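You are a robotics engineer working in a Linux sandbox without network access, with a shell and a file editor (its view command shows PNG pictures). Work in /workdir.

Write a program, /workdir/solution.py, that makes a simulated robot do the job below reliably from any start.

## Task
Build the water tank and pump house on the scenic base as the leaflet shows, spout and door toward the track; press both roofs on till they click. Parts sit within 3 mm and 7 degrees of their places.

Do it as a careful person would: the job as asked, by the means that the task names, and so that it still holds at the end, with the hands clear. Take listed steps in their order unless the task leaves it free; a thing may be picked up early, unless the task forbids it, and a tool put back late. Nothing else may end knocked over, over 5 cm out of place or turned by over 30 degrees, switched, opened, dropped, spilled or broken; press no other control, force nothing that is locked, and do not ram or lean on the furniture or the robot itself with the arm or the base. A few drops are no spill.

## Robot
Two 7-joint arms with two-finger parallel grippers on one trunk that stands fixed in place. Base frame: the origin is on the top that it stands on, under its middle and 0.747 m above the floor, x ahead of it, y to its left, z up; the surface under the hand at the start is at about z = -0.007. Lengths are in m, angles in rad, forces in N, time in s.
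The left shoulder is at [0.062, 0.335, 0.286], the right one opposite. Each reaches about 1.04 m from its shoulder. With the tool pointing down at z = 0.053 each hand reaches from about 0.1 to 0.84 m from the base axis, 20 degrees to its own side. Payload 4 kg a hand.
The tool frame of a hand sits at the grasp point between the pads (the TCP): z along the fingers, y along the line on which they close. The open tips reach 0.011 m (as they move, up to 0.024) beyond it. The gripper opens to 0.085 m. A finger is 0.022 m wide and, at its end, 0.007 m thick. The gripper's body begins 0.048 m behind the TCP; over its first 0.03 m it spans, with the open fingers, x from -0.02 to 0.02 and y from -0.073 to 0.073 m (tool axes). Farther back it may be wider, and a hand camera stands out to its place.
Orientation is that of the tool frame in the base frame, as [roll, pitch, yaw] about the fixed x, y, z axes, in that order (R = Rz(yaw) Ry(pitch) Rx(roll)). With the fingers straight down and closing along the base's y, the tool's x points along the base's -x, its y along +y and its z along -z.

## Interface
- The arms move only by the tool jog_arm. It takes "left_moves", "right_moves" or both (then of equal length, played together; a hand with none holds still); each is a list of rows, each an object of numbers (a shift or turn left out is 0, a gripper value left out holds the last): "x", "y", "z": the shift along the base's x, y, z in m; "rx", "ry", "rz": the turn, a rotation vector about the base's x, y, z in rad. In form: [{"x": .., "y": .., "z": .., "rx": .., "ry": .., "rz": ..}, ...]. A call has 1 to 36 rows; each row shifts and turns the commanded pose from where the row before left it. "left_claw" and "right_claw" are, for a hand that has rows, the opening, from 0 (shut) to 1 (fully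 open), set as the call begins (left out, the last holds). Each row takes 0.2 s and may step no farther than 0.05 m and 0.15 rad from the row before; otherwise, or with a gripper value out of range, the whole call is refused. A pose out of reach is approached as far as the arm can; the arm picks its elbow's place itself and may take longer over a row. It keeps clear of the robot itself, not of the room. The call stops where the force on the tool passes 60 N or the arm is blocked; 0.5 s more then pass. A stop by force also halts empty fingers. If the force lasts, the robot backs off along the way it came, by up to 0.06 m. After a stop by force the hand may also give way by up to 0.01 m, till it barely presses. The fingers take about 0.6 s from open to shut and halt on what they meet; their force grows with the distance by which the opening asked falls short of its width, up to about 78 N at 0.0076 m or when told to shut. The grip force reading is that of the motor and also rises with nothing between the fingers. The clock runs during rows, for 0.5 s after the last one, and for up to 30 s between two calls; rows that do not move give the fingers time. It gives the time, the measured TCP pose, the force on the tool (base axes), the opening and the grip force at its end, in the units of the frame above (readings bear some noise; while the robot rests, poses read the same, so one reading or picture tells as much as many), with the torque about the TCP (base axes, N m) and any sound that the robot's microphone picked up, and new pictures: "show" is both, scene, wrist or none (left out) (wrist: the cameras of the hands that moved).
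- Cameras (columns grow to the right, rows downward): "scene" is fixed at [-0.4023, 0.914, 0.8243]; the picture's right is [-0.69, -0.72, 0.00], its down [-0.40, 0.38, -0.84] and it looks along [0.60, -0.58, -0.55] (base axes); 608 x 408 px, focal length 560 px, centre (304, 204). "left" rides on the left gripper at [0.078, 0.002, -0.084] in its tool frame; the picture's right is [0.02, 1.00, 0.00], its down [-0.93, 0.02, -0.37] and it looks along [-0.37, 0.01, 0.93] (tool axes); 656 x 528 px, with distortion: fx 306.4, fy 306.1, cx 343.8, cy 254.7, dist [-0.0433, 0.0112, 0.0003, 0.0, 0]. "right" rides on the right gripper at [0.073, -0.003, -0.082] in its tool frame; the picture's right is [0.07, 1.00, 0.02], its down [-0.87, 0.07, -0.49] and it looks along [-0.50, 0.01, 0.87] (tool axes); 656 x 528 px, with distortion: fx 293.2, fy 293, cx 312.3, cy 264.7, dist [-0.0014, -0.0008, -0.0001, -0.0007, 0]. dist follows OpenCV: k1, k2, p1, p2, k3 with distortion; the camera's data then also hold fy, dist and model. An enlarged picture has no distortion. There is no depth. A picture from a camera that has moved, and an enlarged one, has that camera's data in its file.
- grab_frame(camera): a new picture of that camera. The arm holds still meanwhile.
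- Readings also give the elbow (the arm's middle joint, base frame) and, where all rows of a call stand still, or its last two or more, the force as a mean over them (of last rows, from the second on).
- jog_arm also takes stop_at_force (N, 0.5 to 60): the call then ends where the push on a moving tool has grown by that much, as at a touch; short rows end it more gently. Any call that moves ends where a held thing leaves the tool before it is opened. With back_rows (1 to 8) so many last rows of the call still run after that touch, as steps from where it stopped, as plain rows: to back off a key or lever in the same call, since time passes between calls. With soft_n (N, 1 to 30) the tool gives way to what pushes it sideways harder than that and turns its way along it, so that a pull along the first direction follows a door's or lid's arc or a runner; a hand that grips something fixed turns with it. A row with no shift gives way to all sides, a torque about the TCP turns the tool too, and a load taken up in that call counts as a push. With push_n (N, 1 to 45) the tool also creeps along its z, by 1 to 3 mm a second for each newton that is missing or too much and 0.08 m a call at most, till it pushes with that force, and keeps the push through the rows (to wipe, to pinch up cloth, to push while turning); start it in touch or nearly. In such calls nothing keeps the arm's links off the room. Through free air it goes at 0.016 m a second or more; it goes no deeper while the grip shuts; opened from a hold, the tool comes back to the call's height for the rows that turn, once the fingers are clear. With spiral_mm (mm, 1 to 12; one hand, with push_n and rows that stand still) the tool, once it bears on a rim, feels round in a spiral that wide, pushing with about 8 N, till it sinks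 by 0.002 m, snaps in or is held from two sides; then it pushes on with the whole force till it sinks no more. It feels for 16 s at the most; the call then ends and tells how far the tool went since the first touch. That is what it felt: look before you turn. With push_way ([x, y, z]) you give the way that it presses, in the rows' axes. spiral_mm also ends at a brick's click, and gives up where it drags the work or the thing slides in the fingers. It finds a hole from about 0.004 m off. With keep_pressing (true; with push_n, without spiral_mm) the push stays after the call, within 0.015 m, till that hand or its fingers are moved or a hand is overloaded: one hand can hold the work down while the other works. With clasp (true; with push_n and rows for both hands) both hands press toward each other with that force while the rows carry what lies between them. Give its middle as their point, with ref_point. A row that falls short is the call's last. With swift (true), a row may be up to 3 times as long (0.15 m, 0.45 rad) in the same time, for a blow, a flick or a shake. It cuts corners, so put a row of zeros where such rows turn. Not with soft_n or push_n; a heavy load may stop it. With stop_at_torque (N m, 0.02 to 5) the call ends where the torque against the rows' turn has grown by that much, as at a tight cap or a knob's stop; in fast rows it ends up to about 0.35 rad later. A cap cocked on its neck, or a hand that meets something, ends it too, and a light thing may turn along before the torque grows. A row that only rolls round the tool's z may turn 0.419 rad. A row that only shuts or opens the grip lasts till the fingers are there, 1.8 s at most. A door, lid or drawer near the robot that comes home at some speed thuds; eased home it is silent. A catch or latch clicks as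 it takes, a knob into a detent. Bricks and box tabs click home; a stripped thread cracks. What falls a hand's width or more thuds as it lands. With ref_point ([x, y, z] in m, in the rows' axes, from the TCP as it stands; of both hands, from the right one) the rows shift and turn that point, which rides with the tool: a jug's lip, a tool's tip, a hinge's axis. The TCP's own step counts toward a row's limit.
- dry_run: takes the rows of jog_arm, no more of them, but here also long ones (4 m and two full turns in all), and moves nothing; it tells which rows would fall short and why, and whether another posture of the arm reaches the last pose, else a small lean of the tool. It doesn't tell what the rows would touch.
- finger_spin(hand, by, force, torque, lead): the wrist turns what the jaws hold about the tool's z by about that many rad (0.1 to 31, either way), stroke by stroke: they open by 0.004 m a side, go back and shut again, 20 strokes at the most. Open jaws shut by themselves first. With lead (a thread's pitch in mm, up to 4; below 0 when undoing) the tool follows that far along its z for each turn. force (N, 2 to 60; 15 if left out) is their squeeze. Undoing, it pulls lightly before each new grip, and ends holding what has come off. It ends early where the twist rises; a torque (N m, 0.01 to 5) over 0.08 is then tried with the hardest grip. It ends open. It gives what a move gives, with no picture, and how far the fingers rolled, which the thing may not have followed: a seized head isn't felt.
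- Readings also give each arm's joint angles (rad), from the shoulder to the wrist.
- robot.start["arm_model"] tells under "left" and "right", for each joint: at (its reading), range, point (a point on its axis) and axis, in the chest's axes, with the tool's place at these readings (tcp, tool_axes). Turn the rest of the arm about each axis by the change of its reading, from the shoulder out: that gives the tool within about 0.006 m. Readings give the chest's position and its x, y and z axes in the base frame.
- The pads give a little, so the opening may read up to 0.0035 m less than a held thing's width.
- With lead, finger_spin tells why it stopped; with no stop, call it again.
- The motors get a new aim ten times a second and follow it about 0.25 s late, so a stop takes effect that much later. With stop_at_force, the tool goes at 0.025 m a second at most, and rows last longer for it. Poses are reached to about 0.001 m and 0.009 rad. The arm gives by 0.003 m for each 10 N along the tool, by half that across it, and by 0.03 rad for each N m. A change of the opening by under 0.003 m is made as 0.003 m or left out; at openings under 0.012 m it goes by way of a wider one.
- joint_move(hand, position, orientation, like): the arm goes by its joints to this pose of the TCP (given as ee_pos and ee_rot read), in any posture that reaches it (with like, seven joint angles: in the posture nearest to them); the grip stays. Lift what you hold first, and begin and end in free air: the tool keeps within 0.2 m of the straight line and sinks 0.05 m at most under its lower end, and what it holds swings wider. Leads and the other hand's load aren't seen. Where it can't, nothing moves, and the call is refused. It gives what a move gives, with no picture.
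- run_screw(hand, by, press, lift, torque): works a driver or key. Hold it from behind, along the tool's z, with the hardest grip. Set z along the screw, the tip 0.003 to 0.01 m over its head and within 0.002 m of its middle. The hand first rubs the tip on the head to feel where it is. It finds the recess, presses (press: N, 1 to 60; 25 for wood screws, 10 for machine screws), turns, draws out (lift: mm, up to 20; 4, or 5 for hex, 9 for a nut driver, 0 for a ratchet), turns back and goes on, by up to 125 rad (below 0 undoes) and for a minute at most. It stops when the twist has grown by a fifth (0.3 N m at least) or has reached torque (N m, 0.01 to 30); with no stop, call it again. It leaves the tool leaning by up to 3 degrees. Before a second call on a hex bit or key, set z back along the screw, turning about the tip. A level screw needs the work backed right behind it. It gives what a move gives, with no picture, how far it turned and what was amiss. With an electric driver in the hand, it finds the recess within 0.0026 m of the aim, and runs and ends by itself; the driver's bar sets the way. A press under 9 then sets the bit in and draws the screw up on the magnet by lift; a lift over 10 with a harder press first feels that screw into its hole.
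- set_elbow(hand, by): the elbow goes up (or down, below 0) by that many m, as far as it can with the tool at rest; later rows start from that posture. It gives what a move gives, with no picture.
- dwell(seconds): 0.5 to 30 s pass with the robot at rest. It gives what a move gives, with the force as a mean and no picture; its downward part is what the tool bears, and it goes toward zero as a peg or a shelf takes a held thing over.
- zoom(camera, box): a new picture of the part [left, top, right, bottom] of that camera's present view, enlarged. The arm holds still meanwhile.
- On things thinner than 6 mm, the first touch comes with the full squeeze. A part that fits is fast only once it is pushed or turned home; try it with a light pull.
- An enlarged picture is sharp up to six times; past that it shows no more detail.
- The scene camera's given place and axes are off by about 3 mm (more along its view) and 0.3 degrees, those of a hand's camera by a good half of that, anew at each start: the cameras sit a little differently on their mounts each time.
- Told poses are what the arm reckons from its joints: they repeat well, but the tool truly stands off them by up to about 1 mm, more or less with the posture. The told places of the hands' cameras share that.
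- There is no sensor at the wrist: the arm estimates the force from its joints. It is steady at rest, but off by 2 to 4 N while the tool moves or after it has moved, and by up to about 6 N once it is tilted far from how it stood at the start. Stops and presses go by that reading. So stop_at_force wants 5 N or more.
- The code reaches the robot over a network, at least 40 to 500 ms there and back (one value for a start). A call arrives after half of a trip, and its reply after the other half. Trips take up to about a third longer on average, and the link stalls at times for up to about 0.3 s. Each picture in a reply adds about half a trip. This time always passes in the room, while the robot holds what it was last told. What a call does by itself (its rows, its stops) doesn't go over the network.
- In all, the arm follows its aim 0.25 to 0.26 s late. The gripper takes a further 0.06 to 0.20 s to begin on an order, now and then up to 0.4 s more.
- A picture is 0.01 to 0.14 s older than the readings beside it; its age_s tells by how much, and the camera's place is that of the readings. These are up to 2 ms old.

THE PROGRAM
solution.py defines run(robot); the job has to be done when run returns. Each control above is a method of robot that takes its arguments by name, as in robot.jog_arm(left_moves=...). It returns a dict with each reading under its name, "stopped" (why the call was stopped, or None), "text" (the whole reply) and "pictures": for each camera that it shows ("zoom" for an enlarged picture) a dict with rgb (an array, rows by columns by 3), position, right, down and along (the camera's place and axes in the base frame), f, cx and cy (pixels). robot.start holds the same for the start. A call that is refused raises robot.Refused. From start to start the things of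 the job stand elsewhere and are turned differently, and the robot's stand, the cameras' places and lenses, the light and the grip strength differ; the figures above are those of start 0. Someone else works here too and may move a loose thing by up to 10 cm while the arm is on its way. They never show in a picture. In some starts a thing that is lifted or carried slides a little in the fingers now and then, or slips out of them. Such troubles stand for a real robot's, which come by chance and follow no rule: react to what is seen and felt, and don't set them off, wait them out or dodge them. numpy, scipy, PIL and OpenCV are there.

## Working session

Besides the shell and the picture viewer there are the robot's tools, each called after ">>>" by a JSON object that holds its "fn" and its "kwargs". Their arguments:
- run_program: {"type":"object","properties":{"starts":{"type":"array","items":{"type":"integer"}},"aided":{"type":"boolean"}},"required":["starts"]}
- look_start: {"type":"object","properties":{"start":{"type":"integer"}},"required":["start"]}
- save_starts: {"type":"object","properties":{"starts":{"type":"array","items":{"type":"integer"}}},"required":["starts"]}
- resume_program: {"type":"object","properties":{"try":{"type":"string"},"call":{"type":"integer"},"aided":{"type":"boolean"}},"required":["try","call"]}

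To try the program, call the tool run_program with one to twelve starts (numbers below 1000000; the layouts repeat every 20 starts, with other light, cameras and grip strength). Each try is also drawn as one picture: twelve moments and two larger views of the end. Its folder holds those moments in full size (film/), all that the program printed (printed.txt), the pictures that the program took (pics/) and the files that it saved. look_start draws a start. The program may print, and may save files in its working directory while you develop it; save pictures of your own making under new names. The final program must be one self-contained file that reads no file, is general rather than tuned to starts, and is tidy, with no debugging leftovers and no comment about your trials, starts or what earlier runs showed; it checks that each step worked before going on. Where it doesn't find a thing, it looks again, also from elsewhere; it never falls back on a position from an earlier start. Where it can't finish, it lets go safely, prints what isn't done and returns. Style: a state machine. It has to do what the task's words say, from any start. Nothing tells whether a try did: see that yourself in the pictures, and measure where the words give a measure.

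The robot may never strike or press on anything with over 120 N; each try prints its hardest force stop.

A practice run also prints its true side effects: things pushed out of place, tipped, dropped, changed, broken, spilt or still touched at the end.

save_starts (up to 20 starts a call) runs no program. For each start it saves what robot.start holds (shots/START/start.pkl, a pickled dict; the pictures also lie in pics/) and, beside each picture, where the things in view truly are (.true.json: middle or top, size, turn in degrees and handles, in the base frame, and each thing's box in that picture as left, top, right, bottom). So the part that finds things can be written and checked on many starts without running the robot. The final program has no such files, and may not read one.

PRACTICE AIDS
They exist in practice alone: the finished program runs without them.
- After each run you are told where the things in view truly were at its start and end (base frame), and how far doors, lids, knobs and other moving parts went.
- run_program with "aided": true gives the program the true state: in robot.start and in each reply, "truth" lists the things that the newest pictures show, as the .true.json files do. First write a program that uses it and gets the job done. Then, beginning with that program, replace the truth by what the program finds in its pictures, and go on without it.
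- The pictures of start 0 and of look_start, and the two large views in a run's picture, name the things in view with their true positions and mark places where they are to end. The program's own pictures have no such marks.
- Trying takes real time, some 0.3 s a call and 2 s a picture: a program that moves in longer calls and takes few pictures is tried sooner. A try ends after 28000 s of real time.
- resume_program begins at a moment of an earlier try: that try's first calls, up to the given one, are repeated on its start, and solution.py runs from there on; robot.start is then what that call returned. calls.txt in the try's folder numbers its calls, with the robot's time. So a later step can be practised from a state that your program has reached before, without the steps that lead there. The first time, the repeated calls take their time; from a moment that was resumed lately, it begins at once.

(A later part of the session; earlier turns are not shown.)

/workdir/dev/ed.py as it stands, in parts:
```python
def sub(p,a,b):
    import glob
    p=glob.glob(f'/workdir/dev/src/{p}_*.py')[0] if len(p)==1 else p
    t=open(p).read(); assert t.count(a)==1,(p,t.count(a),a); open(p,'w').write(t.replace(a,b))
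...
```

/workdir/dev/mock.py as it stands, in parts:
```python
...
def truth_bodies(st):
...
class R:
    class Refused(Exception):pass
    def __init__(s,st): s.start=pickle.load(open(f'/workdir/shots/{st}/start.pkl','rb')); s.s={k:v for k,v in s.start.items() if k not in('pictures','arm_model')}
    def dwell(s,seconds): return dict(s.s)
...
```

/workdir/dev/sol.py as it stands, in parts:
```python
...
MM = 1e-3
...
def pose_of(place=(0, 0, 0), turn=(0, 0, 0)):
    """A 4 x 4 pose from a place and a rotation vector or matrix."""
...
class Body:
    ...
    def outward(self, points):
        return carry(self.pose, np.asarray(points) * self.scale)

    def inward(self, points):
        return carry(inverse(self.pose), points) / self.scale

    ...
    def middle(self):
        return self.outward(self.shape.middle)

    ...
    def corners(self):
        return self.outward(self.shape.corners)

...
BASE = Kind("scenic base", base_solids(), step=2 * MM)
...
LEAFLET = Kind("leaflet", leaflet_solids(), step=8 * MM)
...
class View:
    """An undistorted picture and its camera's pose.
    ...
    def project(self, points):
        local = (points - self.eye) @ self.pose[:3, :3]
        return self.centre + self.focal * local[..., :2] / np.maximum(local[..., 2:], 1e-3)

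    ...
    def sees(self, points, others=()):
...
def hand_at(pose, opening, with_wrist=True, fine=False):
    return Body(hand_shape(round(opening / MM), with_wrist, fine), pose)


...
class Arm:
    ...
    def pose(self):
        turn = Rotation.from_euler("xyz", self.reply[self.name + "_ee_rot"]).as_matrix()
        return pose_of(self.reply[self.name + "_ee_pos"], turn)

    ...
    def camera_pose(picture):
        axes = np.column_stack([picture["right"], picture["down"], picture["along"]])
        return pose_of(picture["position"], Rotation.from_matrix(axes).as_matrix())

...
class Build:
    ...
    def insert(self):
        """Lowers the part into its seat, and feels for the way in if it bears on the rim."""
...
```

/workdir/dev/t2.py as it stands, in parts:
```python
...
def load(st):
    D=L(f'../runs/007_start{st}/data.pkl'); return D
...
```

```bash
cd /workdir/runs/012_start12; awk '/^SURVEY|^RECOVER|^INSPECT/{p=1} /^PLAN|^CHOOSE/{p=0} p' log.txt | grep -v '^    ' | cut -c1-150 | head -120
```

```text
SURVEY call 14 t=36 real=28 pipe casing
  m3 sight scenic base g30000 p3+8 q=0.77 0.77  err [-0.3  0.6 -1.3] yaw 0.4 tilt 0/0
  m4 sight leaflet g1 p11+1 q=0.70 0.69 0.58 0.50 moved [-8.9 35.5  1.5] [ 0.  -0.   1.3] err [-15.2   5.4  -0.2] yaw -0.4 tilt 0/0
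  m5 sight tank parts board g30000 p12+8 q=0.67 0.49 0.44  err [ 1.4  0.4 -1.1] yaw 0.3 tilt 0/0
  m6 sight house parts board g30000 p20+8 q=0.69 0.48 0.38  err [ 0.6 -0.  -1.4] yaw 0.3 tilt 0/0
  m7 sight water tank g30000 p12+8 q=0.80 0.80 0.78  err [16.6  0.  -0.1] yaw 138.9 tilt 1/0
  m8 sight water tank g24 p12+8 q=0.78 0.78 0.78  err [16.7  0.1 -0.2] yaw 140.0 tilt 1/0
  m9 sight water tank g1 p12+8 q=0.76 0.76 0.76 0.75 moved [0. 0. 0.] [ 0.  -0.1 -0.4] err [ 1.  -0.2 -0.1] yaw -1.8 tilt 1/0
  m10 sight tank platform g30000 p12+8 q=0.72 0.72  err [ 1.   0.2 -0.8] yaw 0.3 tilt 1/0
  m11 sight tank platform g24 p12+8 q=0.72 0.71  err [ 1.1  0.2 -0.8] yaw 0.4 tilt 1/0
  m12 sight tank platform g1 p12+8 q=0.72 0.72 0.72 moved [-0. -0.  0.] [ 0. -0.  0.] err [ 1.   0.2 -0.8] yaw 0.4 tilt 1/0
  m13 sight gabled roof g30000 p20+8 q=0.87 0.87 0.87  err [ 0.9  0.1 -0.2] yaw 0.2 tilt 1/0
  m14 sight gabled roof g24 p20+8 q=0.84  err [ 0.9  0.3 -0.6] yaw 0.5 tilt 0/0
  m15 sight round roof g30000 p12+8 q=0.85 0.85  err [0.3 0.4 0.3] yaw 8.6 tilt 0/0
  m16 sight round roof g24 p12+8 q=0.87  err [0.3 0.4 0.1] yaw 7.0 tilt 0/0
  m17 sight timber frame g30000 p12+8 q=0.72 0.72  err [ 0.7  0.6 -0.2] yaw 0.1 tilt 1/0
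  m18 sight timber frame g24 p12+8 q=0.73 0.73 0.73  err [ 0.8  0.7 -0.6] yaw 0.1 tilt 1/0
  m19 sight timber frame g30000 p12+8 q=0.71 0.71  err [ 1.2  0.4 -1.1] yaw 0.2 tilt 1/0
  m20 sight timber frame g24 p12+8 q=0.72 0.72 0.72  err [ 1.2  0.4 -1.2] yaw 0.1 tilt 1/0
  m21 sight pipe casing g30000 p12+8 q=0.94  err [ 0.7  0.5 -0.6] yaw 0.7 tilt 0/0
  m22 sight pipe casing g24 p12+8 q=0.89 0.84  err [ 0.7  0.5 -0.5] yaw 0.6 tilt 0/0
  m23 sight pipe casing g1 p12+8 q=0.89 0.89 0.89 0.89 moved [-0.  0.  0.] [ 0. -0.  0.] err [ 0.7  0.5 -0.5] yaw 0.6 tilt 0/0
  m24 sight door wall g30000 p20+8 q=0.78 0.78  err [ 0.   0.  -1.2] yaw 0.1 tilt 0/0
  m25 sight door wall g24 p20+8 q=0.77 0.72 0.72  err [ 0.   0.  -1.2] yaw 0.0 tilt 0/0
  m26 sight two-window wall g30000 p20+8 q=0.66 0.49 0.41  err [ 0.5  0.4 -1.6] yaw -0.0 tilt 0/0
  m27 sight two-window wall g24 p20+8 q=0.68 0.68  err [ 0.6  0.3 -1.1] yaw 0.1 tilt 1/0
  m28 sight ladder g1 p12+8 q=0.65 0.64 0.64 0.64 moved [ 0.2  0.3 -2.1] [0.  0.2 0.9] err [ 0.4  0.3 -2.9] yaw 1.2 tilt 0/0
  m29 sight end wall g30000 p20+8 q=0.74 0.73 0.49  err [ 0.6  0.2 -1.3] yaw 0.3 tilt 0/0
  m30 sight end wall g24 p20+8 q=0.74 0.74 0.74  err [ 0.6  0.2 -1.3] yaw 0.3 tilt 0/0
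  m31 sight end wall g30000 p20+8 q=0.52 0.50 0.47  err [131.7  47.1   0.3] yaw 2.6 tilt 11/0
  m32 sight end wall g24 p20+8 q=0.41 0.39 0.34  err [136.9  46.1  -7.4] yaw -73.5 tilt 87/0
  m33 sight end wall g30000 p20+8 q=0.43 0.27 0.24  err [130.9  48.1  -5.7] yaw -66.9 tilt 92/0
  m34 sight end wall g24 p20+8 q=0.40 0.40 0.37  err [132.3  45.8 -15.8] yaw 5.9 tilt 172/0
  m35 sight end wall g30000 p3+8 q=0.57 0.54 0.50  err [208.8 494.5  -1.8] yaw -51.2 tilt 1/0
  m36 sight end wall g24 p3+8 q=0.49 0.49 0.44  err [209.6 495.   -1.4] yaw -50.4 tilt 1/0
  m37 sight end wall g30000 p3+8 q=0.43 0.42 0.33  err [198.5 487.5  -3.1] yaw 60.0 tilt 92/0
  m38 sight end wall g24 p3+8 q=0.51 0.48 0.48  err [196.6 486.9  -4.8] yaw 66.9 tilt 93/0
  m39 sight end wall g30000 p3+8 q=0.30 0.29 0.27  err [ 59.8 166.   15.1] yaw 4.0 tilt 3/0
  m40 sight end wall g30000 p3+8 q=0.30 0.30 0.26  err [100.1 167.6  11.8] yaw 49.0 tilt 90/0
  m41 sight end wall g30000 p12+8 q=0.64 0.59 0.56  err [137.8 621.2   3. ] yaw -81.6 tilt 12/0
  m42 sight end wall g24 p12+8 q=0.62 0.62 0.62  err [139.8 626.    9.8] yaw -83.6 tilt 19/0
  m43 sight chimney g30000 p20+8 q=0.69 0.69 0.69  err [ 0.5  0.2 -1.4] yaw -1.0 tilt 2/0
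  m44 sight chimney g24 p20+8 q=0.70 0.69 0.69  err [ 0.5  0.2 -1.4] yaw -0.1 tilt 1/0
INSPECT call 56 t=102 real=289 pipe casing
  m45 sight pipe casing g24 p28+2 q=0.93 0.81  err [-0.5  0.5 -0.7] yaw 0.2 tilt 0/0
  m46 sight pipe casing g1 p28+2 q=0.93 0.93 0.93 moved [ 0. -0. -0.] [ 0. -0. -0.] err [-0.5  0.5 -0.7] yaw 0.2 tilt 0/0
  m47 sight timber frame g1 p28+3 q=0.72 0.72 0.72 moved [-1.3 -0.3 -0.1] [ 0.  -0.   0.2] err [-0.6  0.4 -0.7] yaw 0.3 tilt 1/0
  m48 sight timber frame g1 p30+1 q=0.70 0.70 0.70 0.70 moved [-1.4 -0.6  0.5] [-0.  0. -0.] err [-0.2 -0.2 -0.7] yaw 0.0 tilt 1/0
  m49 sight end wall g1 p30+1 q=0.45 0.42 0.32 0.17 moved [ 1.8 -6.4 -0.2] [-0.   0.   0.4] err [141.7 619.5   9.7] yaw -83.1 tilt 19/0
INSPECT call 92 t=202 real=379 timber frame
  m59 sight timber frame g24 p38+2 q=0.73 0.73 0.73  err [0.4 0.3 0. ] yaw 0.2 tilt 0/0
  m60 sight round roof g1 p40+1 q=0.89 0.89 0.38 moved [-0.7 -0.1  0.1] [ 0.   0.  -0.2] err [-0.4  0.3  0.2] yaw 6.8 tilt 0/0
  m61 sight timber frame g1 p38+3 q=0.69 0.69 0.69 0.69 moved [ 0.7 -0.2  0.8] [ 0.  -0.  -0.2] err [0.1 0.2 0.1] yaw 0.1 tilt 1/0
  m62 sight ladder g1 p40+1 q=0.47 0.46 0.44 moved [-1.2 -0.6  0.8] [ 0.  -0.   1.6] err [-0.8 -0.3 -2.1] yaw 2.8 tilt 0/0
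  m63 sight end wall g1 p38+1 q=0.32 0.22 0.18 0.18 moved [4.2 8.5 0.4] [-0.   0.  -1.3] err [145.9 628.   10.1] yaw -84.4 tilt 19/0
RECOVER call 101 t=222 real=397 timber frame
SURVEY call 103 t=230 real=400 timber frame
  m64 sight end wall g30000 p41+8 q=0.61 0.60 0.58  err [148.6 625.2  -0.2] yaw -83.7 tilt 5/0
  m65 sight end wall g24 p41+8 q=0.54 0.53 0.53  err [147.2 625.5   2.7] yaw 27.2 tilt 88/0
  m66 sight end wall g30000 p41+8 q=0.57 0.56 0.52  err [148.4 673.1  -6.5] yaw 7.1 tilt 90/0
  m67 sight end wall g24 p41+8 q=0.44 0.44 0.42  err [150.1 672.2  -2.8] yaw 17.9 tilt 90/0
  m68 sight end wall g30000 p49+8 q=0.54 0.54 0.46  err [205.8 494.1   0.5] yaw -49.9 tilt 2/0
  m69 sight end wall g24 p49+8 q=0.42 0.40 0.40  err [206.9 494.6   1. ] yaw -49.2 tilt 87/0
  m70 sight end wall g30000 p49+8 q=0.53 0.51 0.48  err [210.2 494.1  -2.1] yaw -11.6 tilt 93/0
  m71 sight end wall g24 p49+8 q=0.42 0.40 0.40  err [207.4 492.9  -5.5] yaw 4.7 tilt 92/0
  m72 sight end wall g30000 p49+8 q=0.36 0.34 0.33  err [178.9 325.6  10.1] yaw 85.6 tilt 2/0
  m73 sight end wall g24 p49+8 q=0.29 0.26 0.26  err [176.6 326.3   8.9] yaw 88.0 tilt 8/0
  m74 sight end wall g30000 p49+8 q=0.32 0.32 0.26  err [161.4 318.5  14.3] yaw -85.7 tilt 174/0
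  m75 sight end wall g30000 p57+8 q=0.50 0.44 0.43  err [131.5  46.5  -0.1] yaw 3.2 tilt 7/0
  m76 sight end wall g24 p57+8 q=0.40 0.39 0.36  err [137.8  46.4  -5.8] yaw -55.5 tilt 85/0
  m77 sight end wall g30000 p57+8 q=0.48 0.35 0.34  err [122.1  51.9 -10.1] yaw -3.9 tilt 76/0
  m78 sight end wall g24 p57+8 q=0.33 0.30 0.30  err [131.3  50.  -11.9] yaw 78.6 tilt 98/0
INSPECT call 140 t=310 real=500 timber frame
  m79 sight timber frame g24 p65+2 q=0.74 0.74 0.73  err [ 0.5  0.7 -0.5] yaw 0.3 tilt 0/0
  m80 sight tank platform g1 p67+1 q=0.80 0.80 0.80 moved [-0.2 -0.1  0. ] [ 0.  -0.  -0.3] err [ 0.8  0.1 -0.8] yaw 0.1 tilt 1/0
  m81 sight timber frame g1 p65+3 q=0.73 0.73 0.72 0.72 moved [ 0.2  0.5 -0.6] [ 0.  -0.   0.1] err [ 0.3  0.7 -0.5] yaw 0.2 tilt 1/0
  m82 sight ladder g1 p67+1 q=0.70 0.70 0.70 moved [0.1 1.  0.3] [ 0.  -0.  -2.8] err [-0.8  0.6 -1.8] yaw -0.0 tilt 0/0
  m83 sight end wall g1 p65+1 q=0.59 0.59 0.59 0.58 moved [-0.6 -0.3  0.1] [ 0.  -0.   0.4] err [146.7 625.2   2.8] yaw 27.6 tilt 88/0
INSPECT call 176 t=384 real=574 timber frame
  m93 sight timber frame g24 p75+2 q=0.75 0.75 0.75  err [-0.2 -0.1  0.8] yaw 0.3 tilt 1/0
  m94 sight tank platform g1 p76+2 q=0.81 0.81 0.81 0.81 moved [-0.9 -0.7 -0.3] [-0.   0.   0.2] err [-0.1 -0.6 -1.1] yaw 0.3 tilt 1/0
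  m95 sight round roof g1 p77+1 q=0.81 0.81 0.81 moved [-0.9 -0.9 -0. ] [ 0.  0. -0.] err [-1.3 -0.6  0.2] yaw 6.8 tilt 0/0
  m96 sight end wall g1 p75+3 q=0.34 0.34 0.26 0.21 moved [-9.2 -0.1 -2.5] [ 0.  -0.  -0.8] err [137.5 625.    0.3] yaw 26.8 tilt 88/0
RECOVER call 185 t=402 real=591 timber frame
SURVEY call 187 t=410 real=594 timber frame
  m97 sight end wall g30000 p78+8 q=0.45 0.44 0.41  err [155.2 672.5   0.4] yaw 69.2 tilt 3/0
  m98 sight end wall g24 p78+8 q=0.35 0.34 0.29  err [155.3 675.   -3.4] yaw 82.3 tilt 178/0
  m99 sight end wall g30000 p78+8 q=0.49 0.49 0.42  err [147.3 672.7  -0.8] yaw 66.3 tilt 85/0
  m100 sight end wall g24 p78+8 q=0.48 0.47 0.43  err [144.9 673.8   5.3] yaw -78.5 tilt 179/0
  m101 sight end wall g30000 p86+8 q=0.41 0.31 0.21  err [208.3 495.6  -1.1] yaw -36.4 tilt 1/0
  m102 sight end wall g24 p86+8 q=0.41 0.40 0.35  err [209.2 493.6  -1.8] yaw 61.4 tilt 89/0
  m103 sight end wall g30000 p86+8 q=0.50 0.44 0.41  err [211.7 497.   -3.4] yaw 60.7 tilt 90/0
  m104 sight end wall g24 p86+8 q=0.40 0.37 0.37  err [213.  494.9  -2.4] yaw 47.4 tilt 90/0
  m105 sight end wall g30000 p86+8 q=0.54 0.47 0.35  err [147.8 344.6  10.5] yaw 75.8 tilt 7/0
  m106 sight end wall g24 p86+8 q=0.45 0.43 0.41  err [149.5 346.7  13.1] yaw -50.5 tilt 86/0
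  m107 sight end wall g30000 p86+8 q=0.37 0.35 0.30  err [146.8 343.1  15.6] yaw 57.3 tilt 8/0
  m108 sight end wall g24 p86+8 q=0.33 0.26 0.24  err [151.7 346.1  15.7] yaw 64.5 tilt 8/0
  m109 sight end wall g30000 p94+8 q=0.50 0.50 0.49  err [134.   56.9  -0.6] yaw 12.3 tilt 10/0
  m110 sight end wall g24 p94+8 q=0.37 0.37 0.37  err [134.1  57.4  -4.5] yaw -11.7 tilt 78/0
  m111 sight end wall g30000 p94+8 q=0.41 0.36 0.25  err [129.9  67.2 -16.1] yaw -7.8 tilt 93/0
  m112 sight end wall g24 p94+8 q=0.36 0.36 0.36  err [135.1  63.5 -15.8] yaw 35.1 tilt 95/0
INSPECT call 224 t=498 real=706 timber frame
  m113 sight timber frame g24 p102+2 q=0.75 0.75 0.75  err [-0.1  0.1  0.5] yaw 0.4 tilt 1/0
  m114 sight tank parts board g1 p104+1 q=0.79 0.79 0.79 0.79 moved [-1.5 -0.6 -0.2] [0. 0. 0.] err [-0.1 -0.1 -1.3] yaw 0.3 tilt 0/0
  m115 sight tank platform g1 p103+2 q=0.81 0.81 0.81 0.81 moved [-0.1  0.2 -0. ] [-0.  0.  0.] err [-0.1 -0.5 -1.1] yaw 0.4 tilt 1/0
  m116 sight round roof g1 p104+1 q=0.82 0.82 0.82 moved [-0.3  0.2  0.3] [-0.  -0.   0.5] err [-1.6 -0.4  0.5] yaw 7.3 tilt 0/0
INSPECT call 261 t=589 real=795 tank platform
  m126 sight tank platform g24 p112+2 q=0.77  err [ 0.3  0.5 -1.2] yaw 0.3 tilt 0/0
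  m127 sight tank platform g1 p112+2 q=0.77 0.77 0.77 moved [ 0. -0.  0.] [ 0.  0. -0.] err [ 0.3  0.5 -1.2] yaw 0.3 tilt 0/0
  m128 sight tank parts board g1 p114+1 q=0.73 0.73 0.73 0.72 moved [-0.3  0.3 -0.1] [ 0.   0.  -0.4] err [-0.4  0.2 -1.4] yaw -0.0 tilt 0/0
  m129 sight water tank g1 p114+1 q=0.75 0.75 0.75 0.75 moved [-1.   0.8 -0.4] [0.  0.  0.2] err [-0.1  1.6 -0.5] yaw -1.7 tilt 1/0
  m130 sight round roof g1 p113+2 q=0.86 0.86 0.85 moved [ 0.8  1.1 -1.1] [0.  0.  0.8] err [-0.8  0.7 -0.6] yaw 8.1 tilt 0/0
  m131 sight ladder g1 p114+1 q=0.49 0.49 0.48 0.48 moved [0.6 0.3 0.8] [ 0.   0.  -0.4] err [-0.1  0.9 -1. ] yaw -0.5 tilt 0/0
  m132 sight end wall g1 p114+1 q=0.29 0.25 0.25 0.21 moved [ 0.9  3.2 -0.1] [-0.  -0.  -4.3] err [145.8 676.9   5.3] yaw -82.8 tilt 179/0
RECOVER call 271 t=616 real=820 tank platform
SURVEY call 273 t=625 real=823 tank platform
  m133 sight end wall g30000 p115+8 q=0.54 0.52 0.46  err [244.  518.4  -2.2] yaw 22.0 tilt 1/0
  m134 sight end wall g24 p115+8 q=0.51 0.51 0.48  err [243.6 521.1  -3.7] yaw 84.3 tilt 89/0
  m135 sight end wall g30000 p115+8 q=0.47 0.47 0.40  err [152.2 619.1  -7.5] yaw 15.5 tilt 89/0
  m136 sight end wall g24 p115+8 q=0.49 0.46 0.45  err [151.9 619.2  -7.5] yaw 16.6 tilt 88/0
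```

View /workdir/runs/012_start12/film.png

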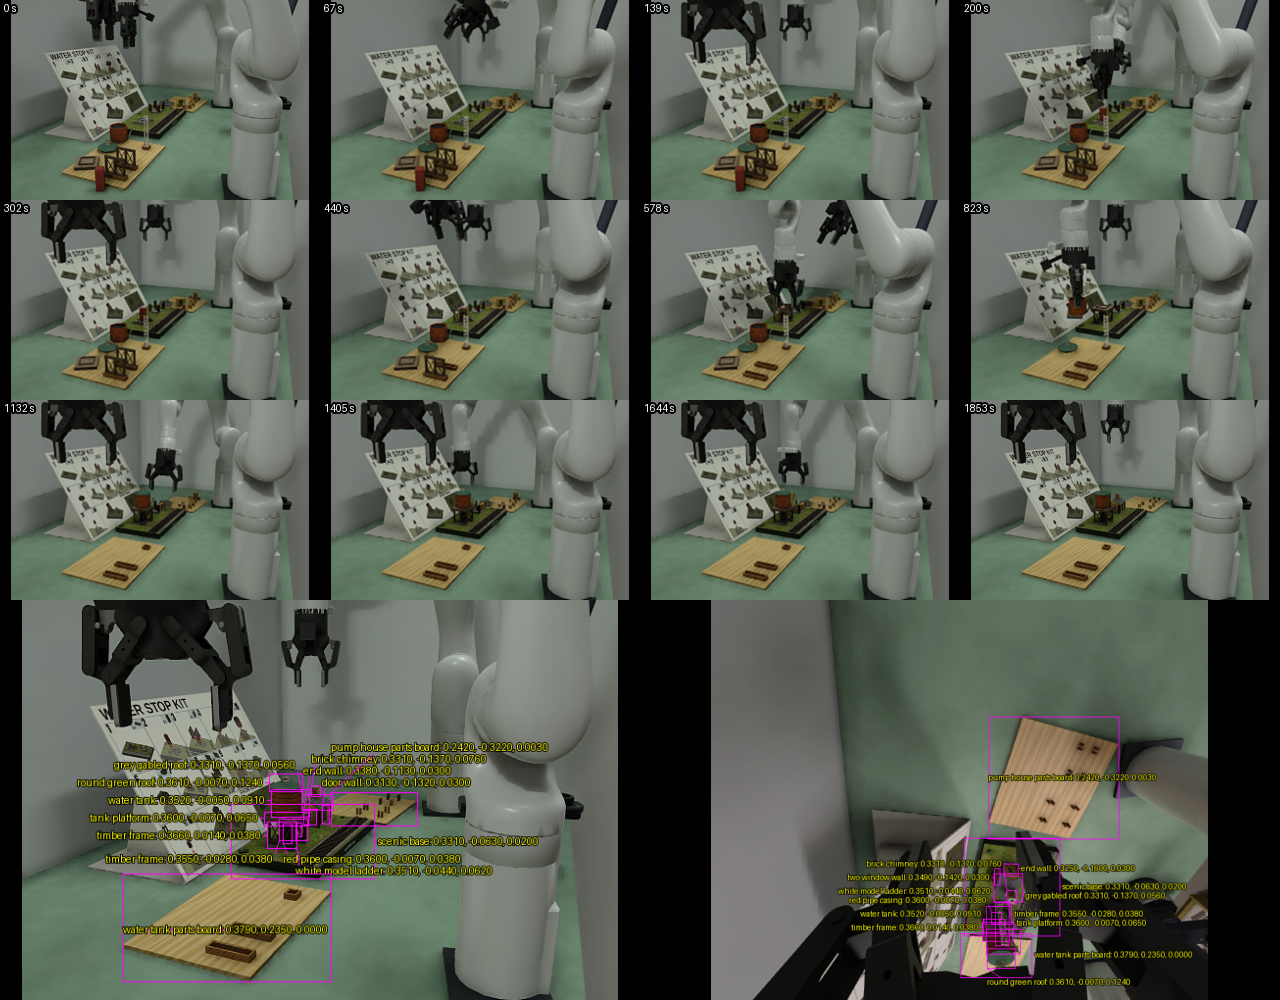

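```bash
cd /workdir/runs/012_start12; ls film | head -30; grep -A22 -e '--- 717' texts.txt | grep -v left_; cd ../../dev; python rv.py 012_start12 p20 p21 p22 p23 p24 p25 p26 p27 n4 k.6
```

```text
00_0s.png
01_67s.png
02_139s.png
03_200s.png
04_302s.png
05_440s.png
06_578s.png
07_823s.png
08_1132s.png
09_1405s.png
10_1644s.png
11_1853s.png
--- 717
t: 1623.6
right_ee_pos: [0.4118, -0.3847, 0.0735]
right_ee_rot: [-3.138, 0.539, -0.276]
right_force: [2.6, 1.6, -2.8]
right_moment: [-0.14, 0.47, -0.23]
right_width: 0.0436
right_grasp_force: 0.1
right_joint angles: [-0.19, 0.815, 0.01, 1.604, -0.052, 1.262, -0.049]
right_elbow: [0.359, -0.393, 0.575]
right joints allow a turn about the tool's z of: [4.014, -4.189]
the right forearm leant on something, up to 42 N
chest position: [-0.0001, 0.0, 0.2857]
chest axes: [[1.0, -0.0001, 0.0002], [0.0001, 1.0, 0.0001], [-0.0002, -0.0001, 1.0]]
hardest press of base, trunk or arm so far: 42 N
```

View /tmp/o.png

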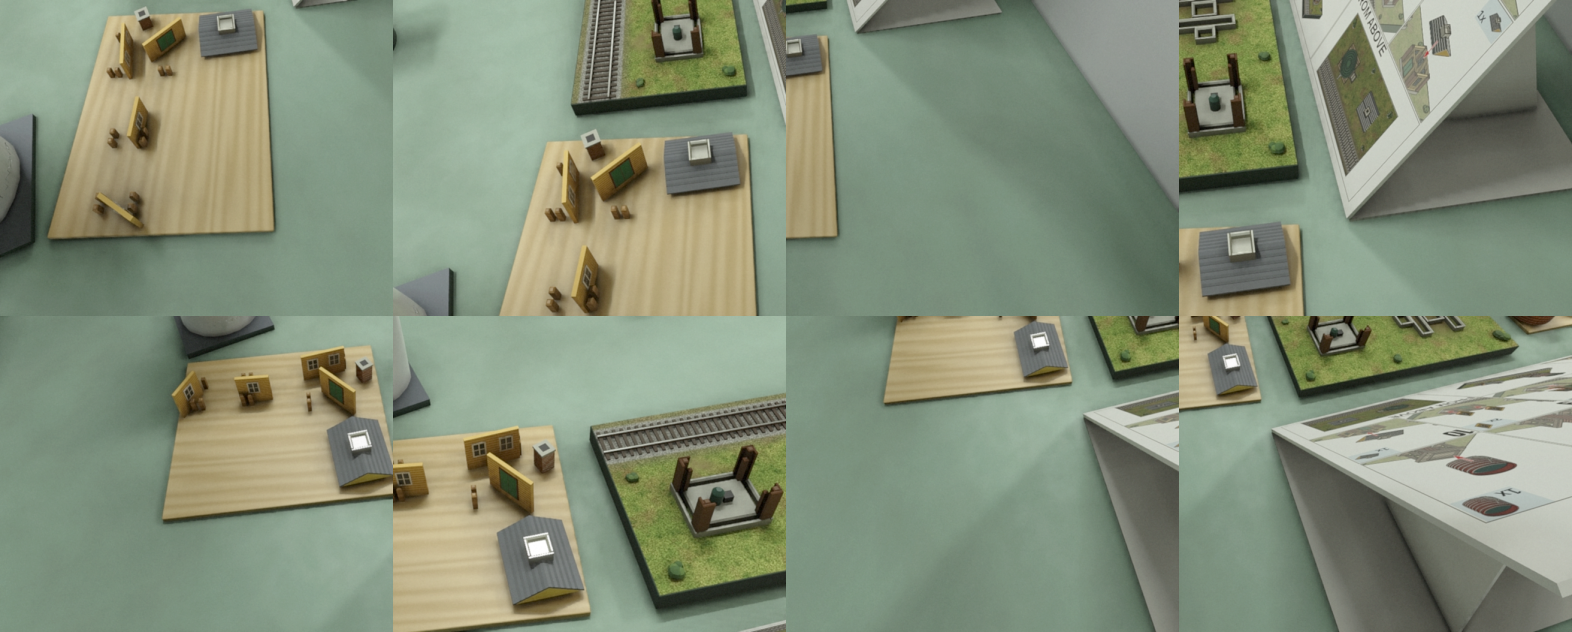

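```bash
cd /workdir/dev; cat > /tmp/w.py <<'EOF'
import sys; sys.path.insert(0,'/workdir/dev')
from mock import *
ims=[]
for st in range(20):
    tb=truth_bodies(st); L=next(b for k,b in tb if k is LEAFLET); B=next(b for k,b in tb if k is BASE)
    S=pickle.load(open(f'/workdir/shots/{st}/start.pkl','rb'));p=S['pictures']['scene']
    z=B.corners[:,2].min()
    yaw=lambda b:np.degrees(np.arctan2(b.pose[1,0],b.pose[0,0]))
    print(st,'leaflet',L.middle[:2]/MM,'%.0f'%yaw(L),'base in leaflet',L.inward(B.middle)[:2]/MM,'%.0f'%(yaw(B)-yaw(L)),'robot',L.inward(np.zeros(3))[:2]/MM,'cam',np.array(p['position'])/MM)
    u,v=np.meshgrid(np.arange(-.7,.9,.005),np.arange(.35,-.65,-.005))
    W=L.outward(np.stack([u,v,0*u],-1));W[...,2]=z
    V=View(p['rgb'],Arm.camera_pose(p),p['f'],np.array([p['cx'],p['cy']]))
    im=cv2.remap(p['rgb'],V.project(W).astype('f4'),None,cv2.INTER_LINEAR)
    im=(255*(im[...,::-1]/255.)**.7).astype('u1').copy()
    for y in(.1,.15,.2): im[int((.35-y)/.005),::3]=(0,0,255)
    for x in(.5,.6,.7): im[::3,int((x+.7)/.005)]=(0,0,255)
    cv2.putText(im,str(st),(5,190),0,.6,(255,255,0),2);ims.append(im)
cv2.imwrite('/tmp/o.png',np.vstack([np.hstack(ims[i:i+5]) for i in range(0,20,5)]))
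EOF
python /tmp/w.py
```

```text
0 leaflet [592.5 -38.2] -84 base in leaflet [ -73.5 -219. ] -1 robot [ -99.9 -585.3] cam [-402.3  914.   824.3]
1 leaflet [582.5 -30.8] -96 base in leaflet [ -22. -220.] 4 robot [  30.2 -582.5] cam [ -91.6    7.8 1030.9]
2 leaflet [570.5 138.7] -80 base in leaflet [  50.8 -222.7] 1 robot [  37.6 -585.9] cam [  65.   -60.4 1057.9]
3 leaflet [600.6  28.6] -74 base in leaflet [ -55.1 -205.3] -4 robot [-138.1 -585.2] cam [ -70.3  -69.  1031.7]
4 leaflet [504.5  14.1] -94 base in leaflet [  82.5 -218.3] 1 robot [  49.3 -502.3] cam [ -99.5  -38.4 1021.5]
5 leaflet [510.5 -60.8] -96 base in leaflet [ -59.4 -207.9] 0 robot [  -7.1 -514.1] cam [-204.1 -119.4 1352. ]
6 leaflet [612.5   4.1] -94 base in leaflet [  -4.  -228.3] 0 robot [  46.8 -610.7] cam [181.2 922.2 339.9]
7 leaflet [596.5  49.3] -100 base in leaflet [  83.  -210.3] -3 robot [ 152.1 -578.9] cam [  23.6  -97.3 1024.8]
8 leaflet [564.5  95.8] -82 base in leaflet [  33.3 -221.3] -5 robot [  16.3 -572.4] cam [-547.2 1349.8  808.2]
9 leaflet [539.5  93.1] -95 base in leaflet [ 102.3 -204.4] 3 robot [ 139.8 -529.3] cam [-185.9 -311.1  887.3]
10 leaflet [530.5  57. ] -89 base in leaflet [  43.3 -208.3] -1 robot [  47.7 -531.4] cam [-569.1  816.8  800. ]
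11 leaflet [519.5 -73.2] -84 base in leaflet [ -61.3 -199.2] -1 robot [-127.1 -509. ] cam [ -10.  -70. 1071.]
12 leaflet [531.5 -82.7] -103 base in leaflet [  25.7 -198.8] -2 robot [  39.  -536.5] cam [175.  869.5 335.7]
13 leaflet [624.5  15.1] -95 base in leaflet [  59.5 -220.2] -4 robot [  69.5 -620.8] cam [218.3 924.9 318.8]
14 leaflet [599.5  29.4] -104 base in leaflet [  74.3 -218. ] 2 robot [ 173.5 -574.6] cam [-278.9 -278.7  778.6]
15 leaflet [540.5   6. ] -91 base in leaflet [  52.  -229.6] 0 robot [  15.5 -540.3] cam [ -67.7  -12.  1027.5]
16 leaflet [ 533.5 -125. ] -89 base in leaflet [-100.6 -202.8] -4 robot [-134.3 -531.2] cam [-388.5  804.9  879.1]
17 leaflet [ 561.5 -107.7] -100 base in leaflet [ -26.7 -221.5] -1 robot [  -8.6 -571.7] cam [ -88.1   12.8 1046.2]
18 leaflet [578.5 155.8] -81 base in leaflet [  88.4 -233.2] -2 robot [  63.3 -595.8] cam [-328.1  916.8  805.9]
19 leaflet [634.6 -59.4] -74 base in leaflet [ -81.8 -218.5] -3 robot [-232.  -593.6] cam [  17.3  -73.4 1027.3]
```

View /tmp/o.png

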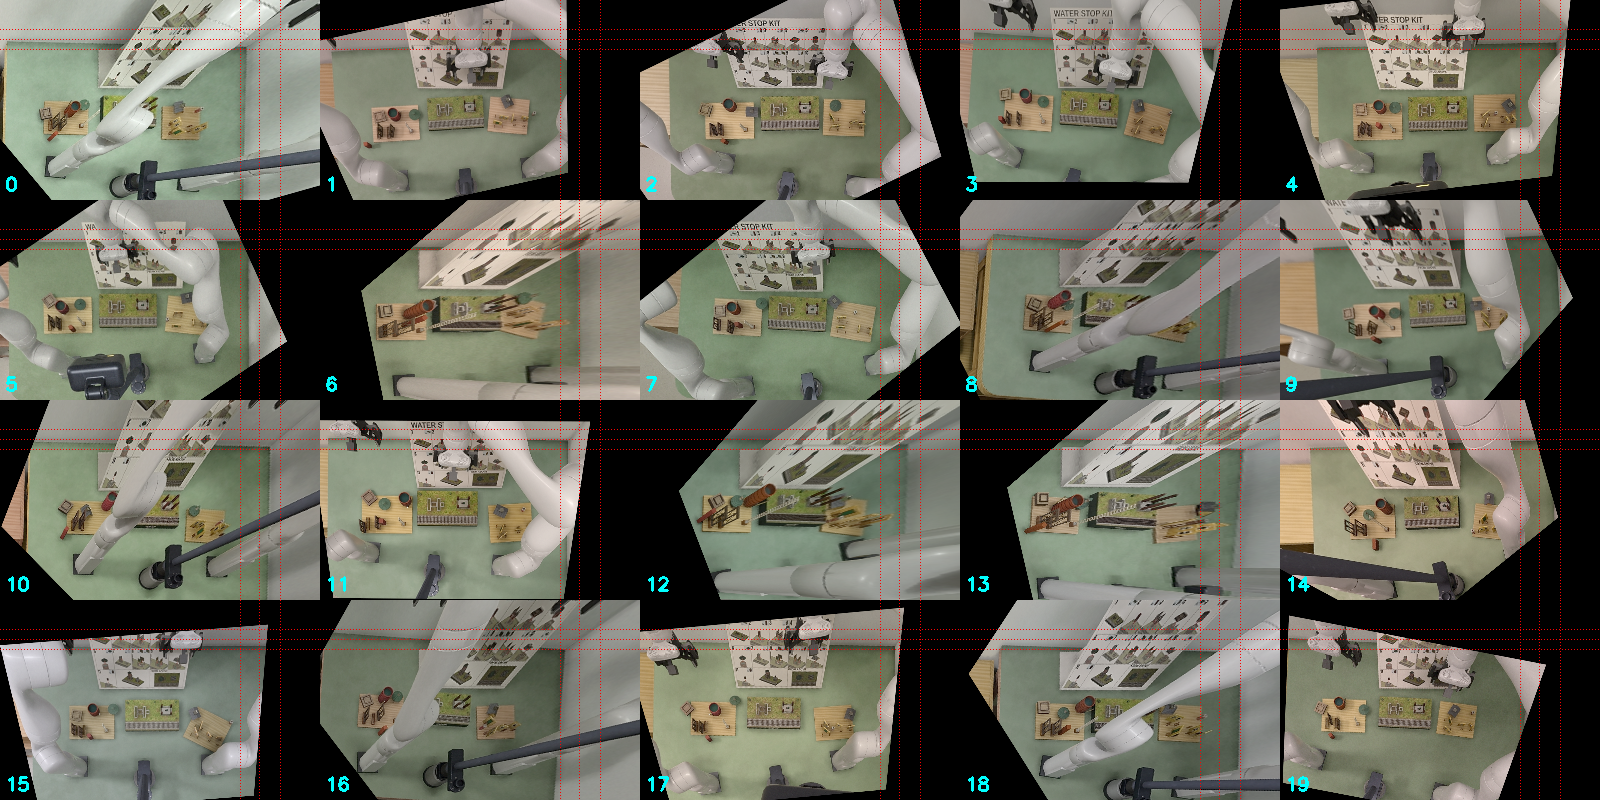

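```bash
cd /workdir/dev; cat > /tmp/w.py <<'EOF'
import sys; sys.path.insert(0,'/workdir/dev')
from mock import *
np.set_printoptions(precision=2)
ims=[]
for st in range(20):
    tb=truth_bodies(st); B=next(b for k,b in tb if k is BASE)
    S=pickle.load(open(f'/workdir/shots/{st}/start.pkl','rb'))
    z=B.corners[:,2].min()
    print(st,*[np.array(S[h+k]) for h in('left','right') for k in('_ee_pos',)],round(S['left_ee_rot'][2],2),round(S['right_ee_rot'][2],2),np.array(S['right_elbow']))
    y,x=np.meshgrid(np.arange(.7,-.9,-.005),np.arange(.9,-.1,-.005))
    W=np.stack([x,y,0*x+z],-1);im=np.zeros((*x.shape,3),'u1')
    for c in('scene','left','right'):
        p=S['pictures'][c]
        V=View(p['rgb'],Arm.camera_pose(p),p['f'],np.array([p['cx'],p['cy']]),[] if c=='scene' else [hand_at(pose_of(S[c+'_ee_pos'],Rotation.from_euler('xyz',S[c+'_ee_rot']).as_matrix()),.085,False)])
        s=V.sees(W.reshape(-1,3)).reshape(x.shape)
        im[s]=cv2.remap(p['rgb'],V.project(W).astype('f4'),None,cv2.INTER_LINEAR)[s]
    im=(255*(im[...,::-1]/255.)**.7).astype('u1').copy()
    for x in(.5,.6,.7): im[int((.9-x)/.005),::3]=(0,0,255)
    for y in(-.4,-.5,-.6): im[::3,int((.7-y)/.005)]=(0,0,255)
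    cv2.putText(im,str(st),(5,190),0,.6,(255,255,0),2);ims.append(im)
cv2.imwrite('/tmp/o.png',np.vstack([np.hstack(ims[i:i+5]) for i in range(0,20,5)]))
EOF
python /tmp/w.py
```

```text
0 [0.51 0.45 0.3 ] [ 0.37 -0.04  0.34] 3.14 3.14 [ 0.16 -0.27  0.69]
1 [0.48 0.43 0.35] [ 0.37 -0.05  0.3 ] -3.14 -3.14 [ 0.16 -0.26  0.69]
2 [0.46 0.29 0.26] [ 0.45 -0.1   0.27] 3.14 3.14 [ 0.23 -0.3   0.67]
3 [0.45 0.3  0.33] [ 0.37 -0.06  0.3 ] 3.14 3.14 [ 0.16 -0.28  0.69]
4 [0.5  0.21 0.29] [ 0.43 -0.15  0.27] -3.14 3.14 [ 0.2  -0.34  0.68]
5 [0.41 0.44 0.32] [ 0.38 -0.    0.32] 3.14 -3.14 [ 0.16 -0.23  0.68]
6 [0.49 0.23 0.26] [ 0.44 -0.13  0.26] 3.14 3.14 [ 0.22 -0.33  0.67]
7 [0.5  0.42 0.32] [ 0.45 -0.12  0.3 ] 3.14 -3.14 [ 0.22 -0.32  0.68]
8 [0.44 0.32 0.33] [ 0.37 -0.05  0.33] -3.14 3.14 [ 0.15 -0.28  0.69]
9 [0.4  0.37 0.33] [ 0.38 -0.02  0.32] -3.14 3.14 [ 0.16 -0.25  0.68]
10 [0.42 0.19 0.32] [ 0.44 -0.14  0.25] -3.14 -3.14 [ 0.22 -0.33  0.67]
11 [0.46 0.29 0.26] [ 0.37 -0.06  0.32] 3.14 3.14 [ 0.16 -0.28  0.69]
12 [0.41 0.2  0.31] [ 0.44 -0.14  0.27] -3.14 -3.14 [ 0.21 -0.33  0.68]
13 [0.46 0.29 0.3 ] [ 0.43 -0.16  0.33] 3.14 -3.14 [ 0.19 -0.35  0.69]
14 [0.5  0.47 0.24] [ 0.37 -0.03  0.33] -3.14 -3.14 [ 0.16 -0.25  0.69]
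15 [0.45 0.31 0.27] [ 0.44 -0.13  0.26] -3.14 3.14 [ 0.22 -0.33  0.68]
16 [0.46 0.29 0.29] [ 0.37 -0.09  0.34] -3.14 3.14 [ 0.14 -0.3   0.7 ]
17 [0.47 0.27 0.26] [ 0.43 -0.17  0.3 ] -3.14 3.14 [ 0.18 -0.35  0.69]
18 [0.5  0.38 0.3 ] [ 0.37 -0.05  0.32] -3.14 -3.14 [ 0.16 -0.27  0.69]
19 [0.41 0.21 0.31] [ 0.43 -0.16  0.29] 3.14 -3.14 [ 0.2  -0.36  0.68]
```

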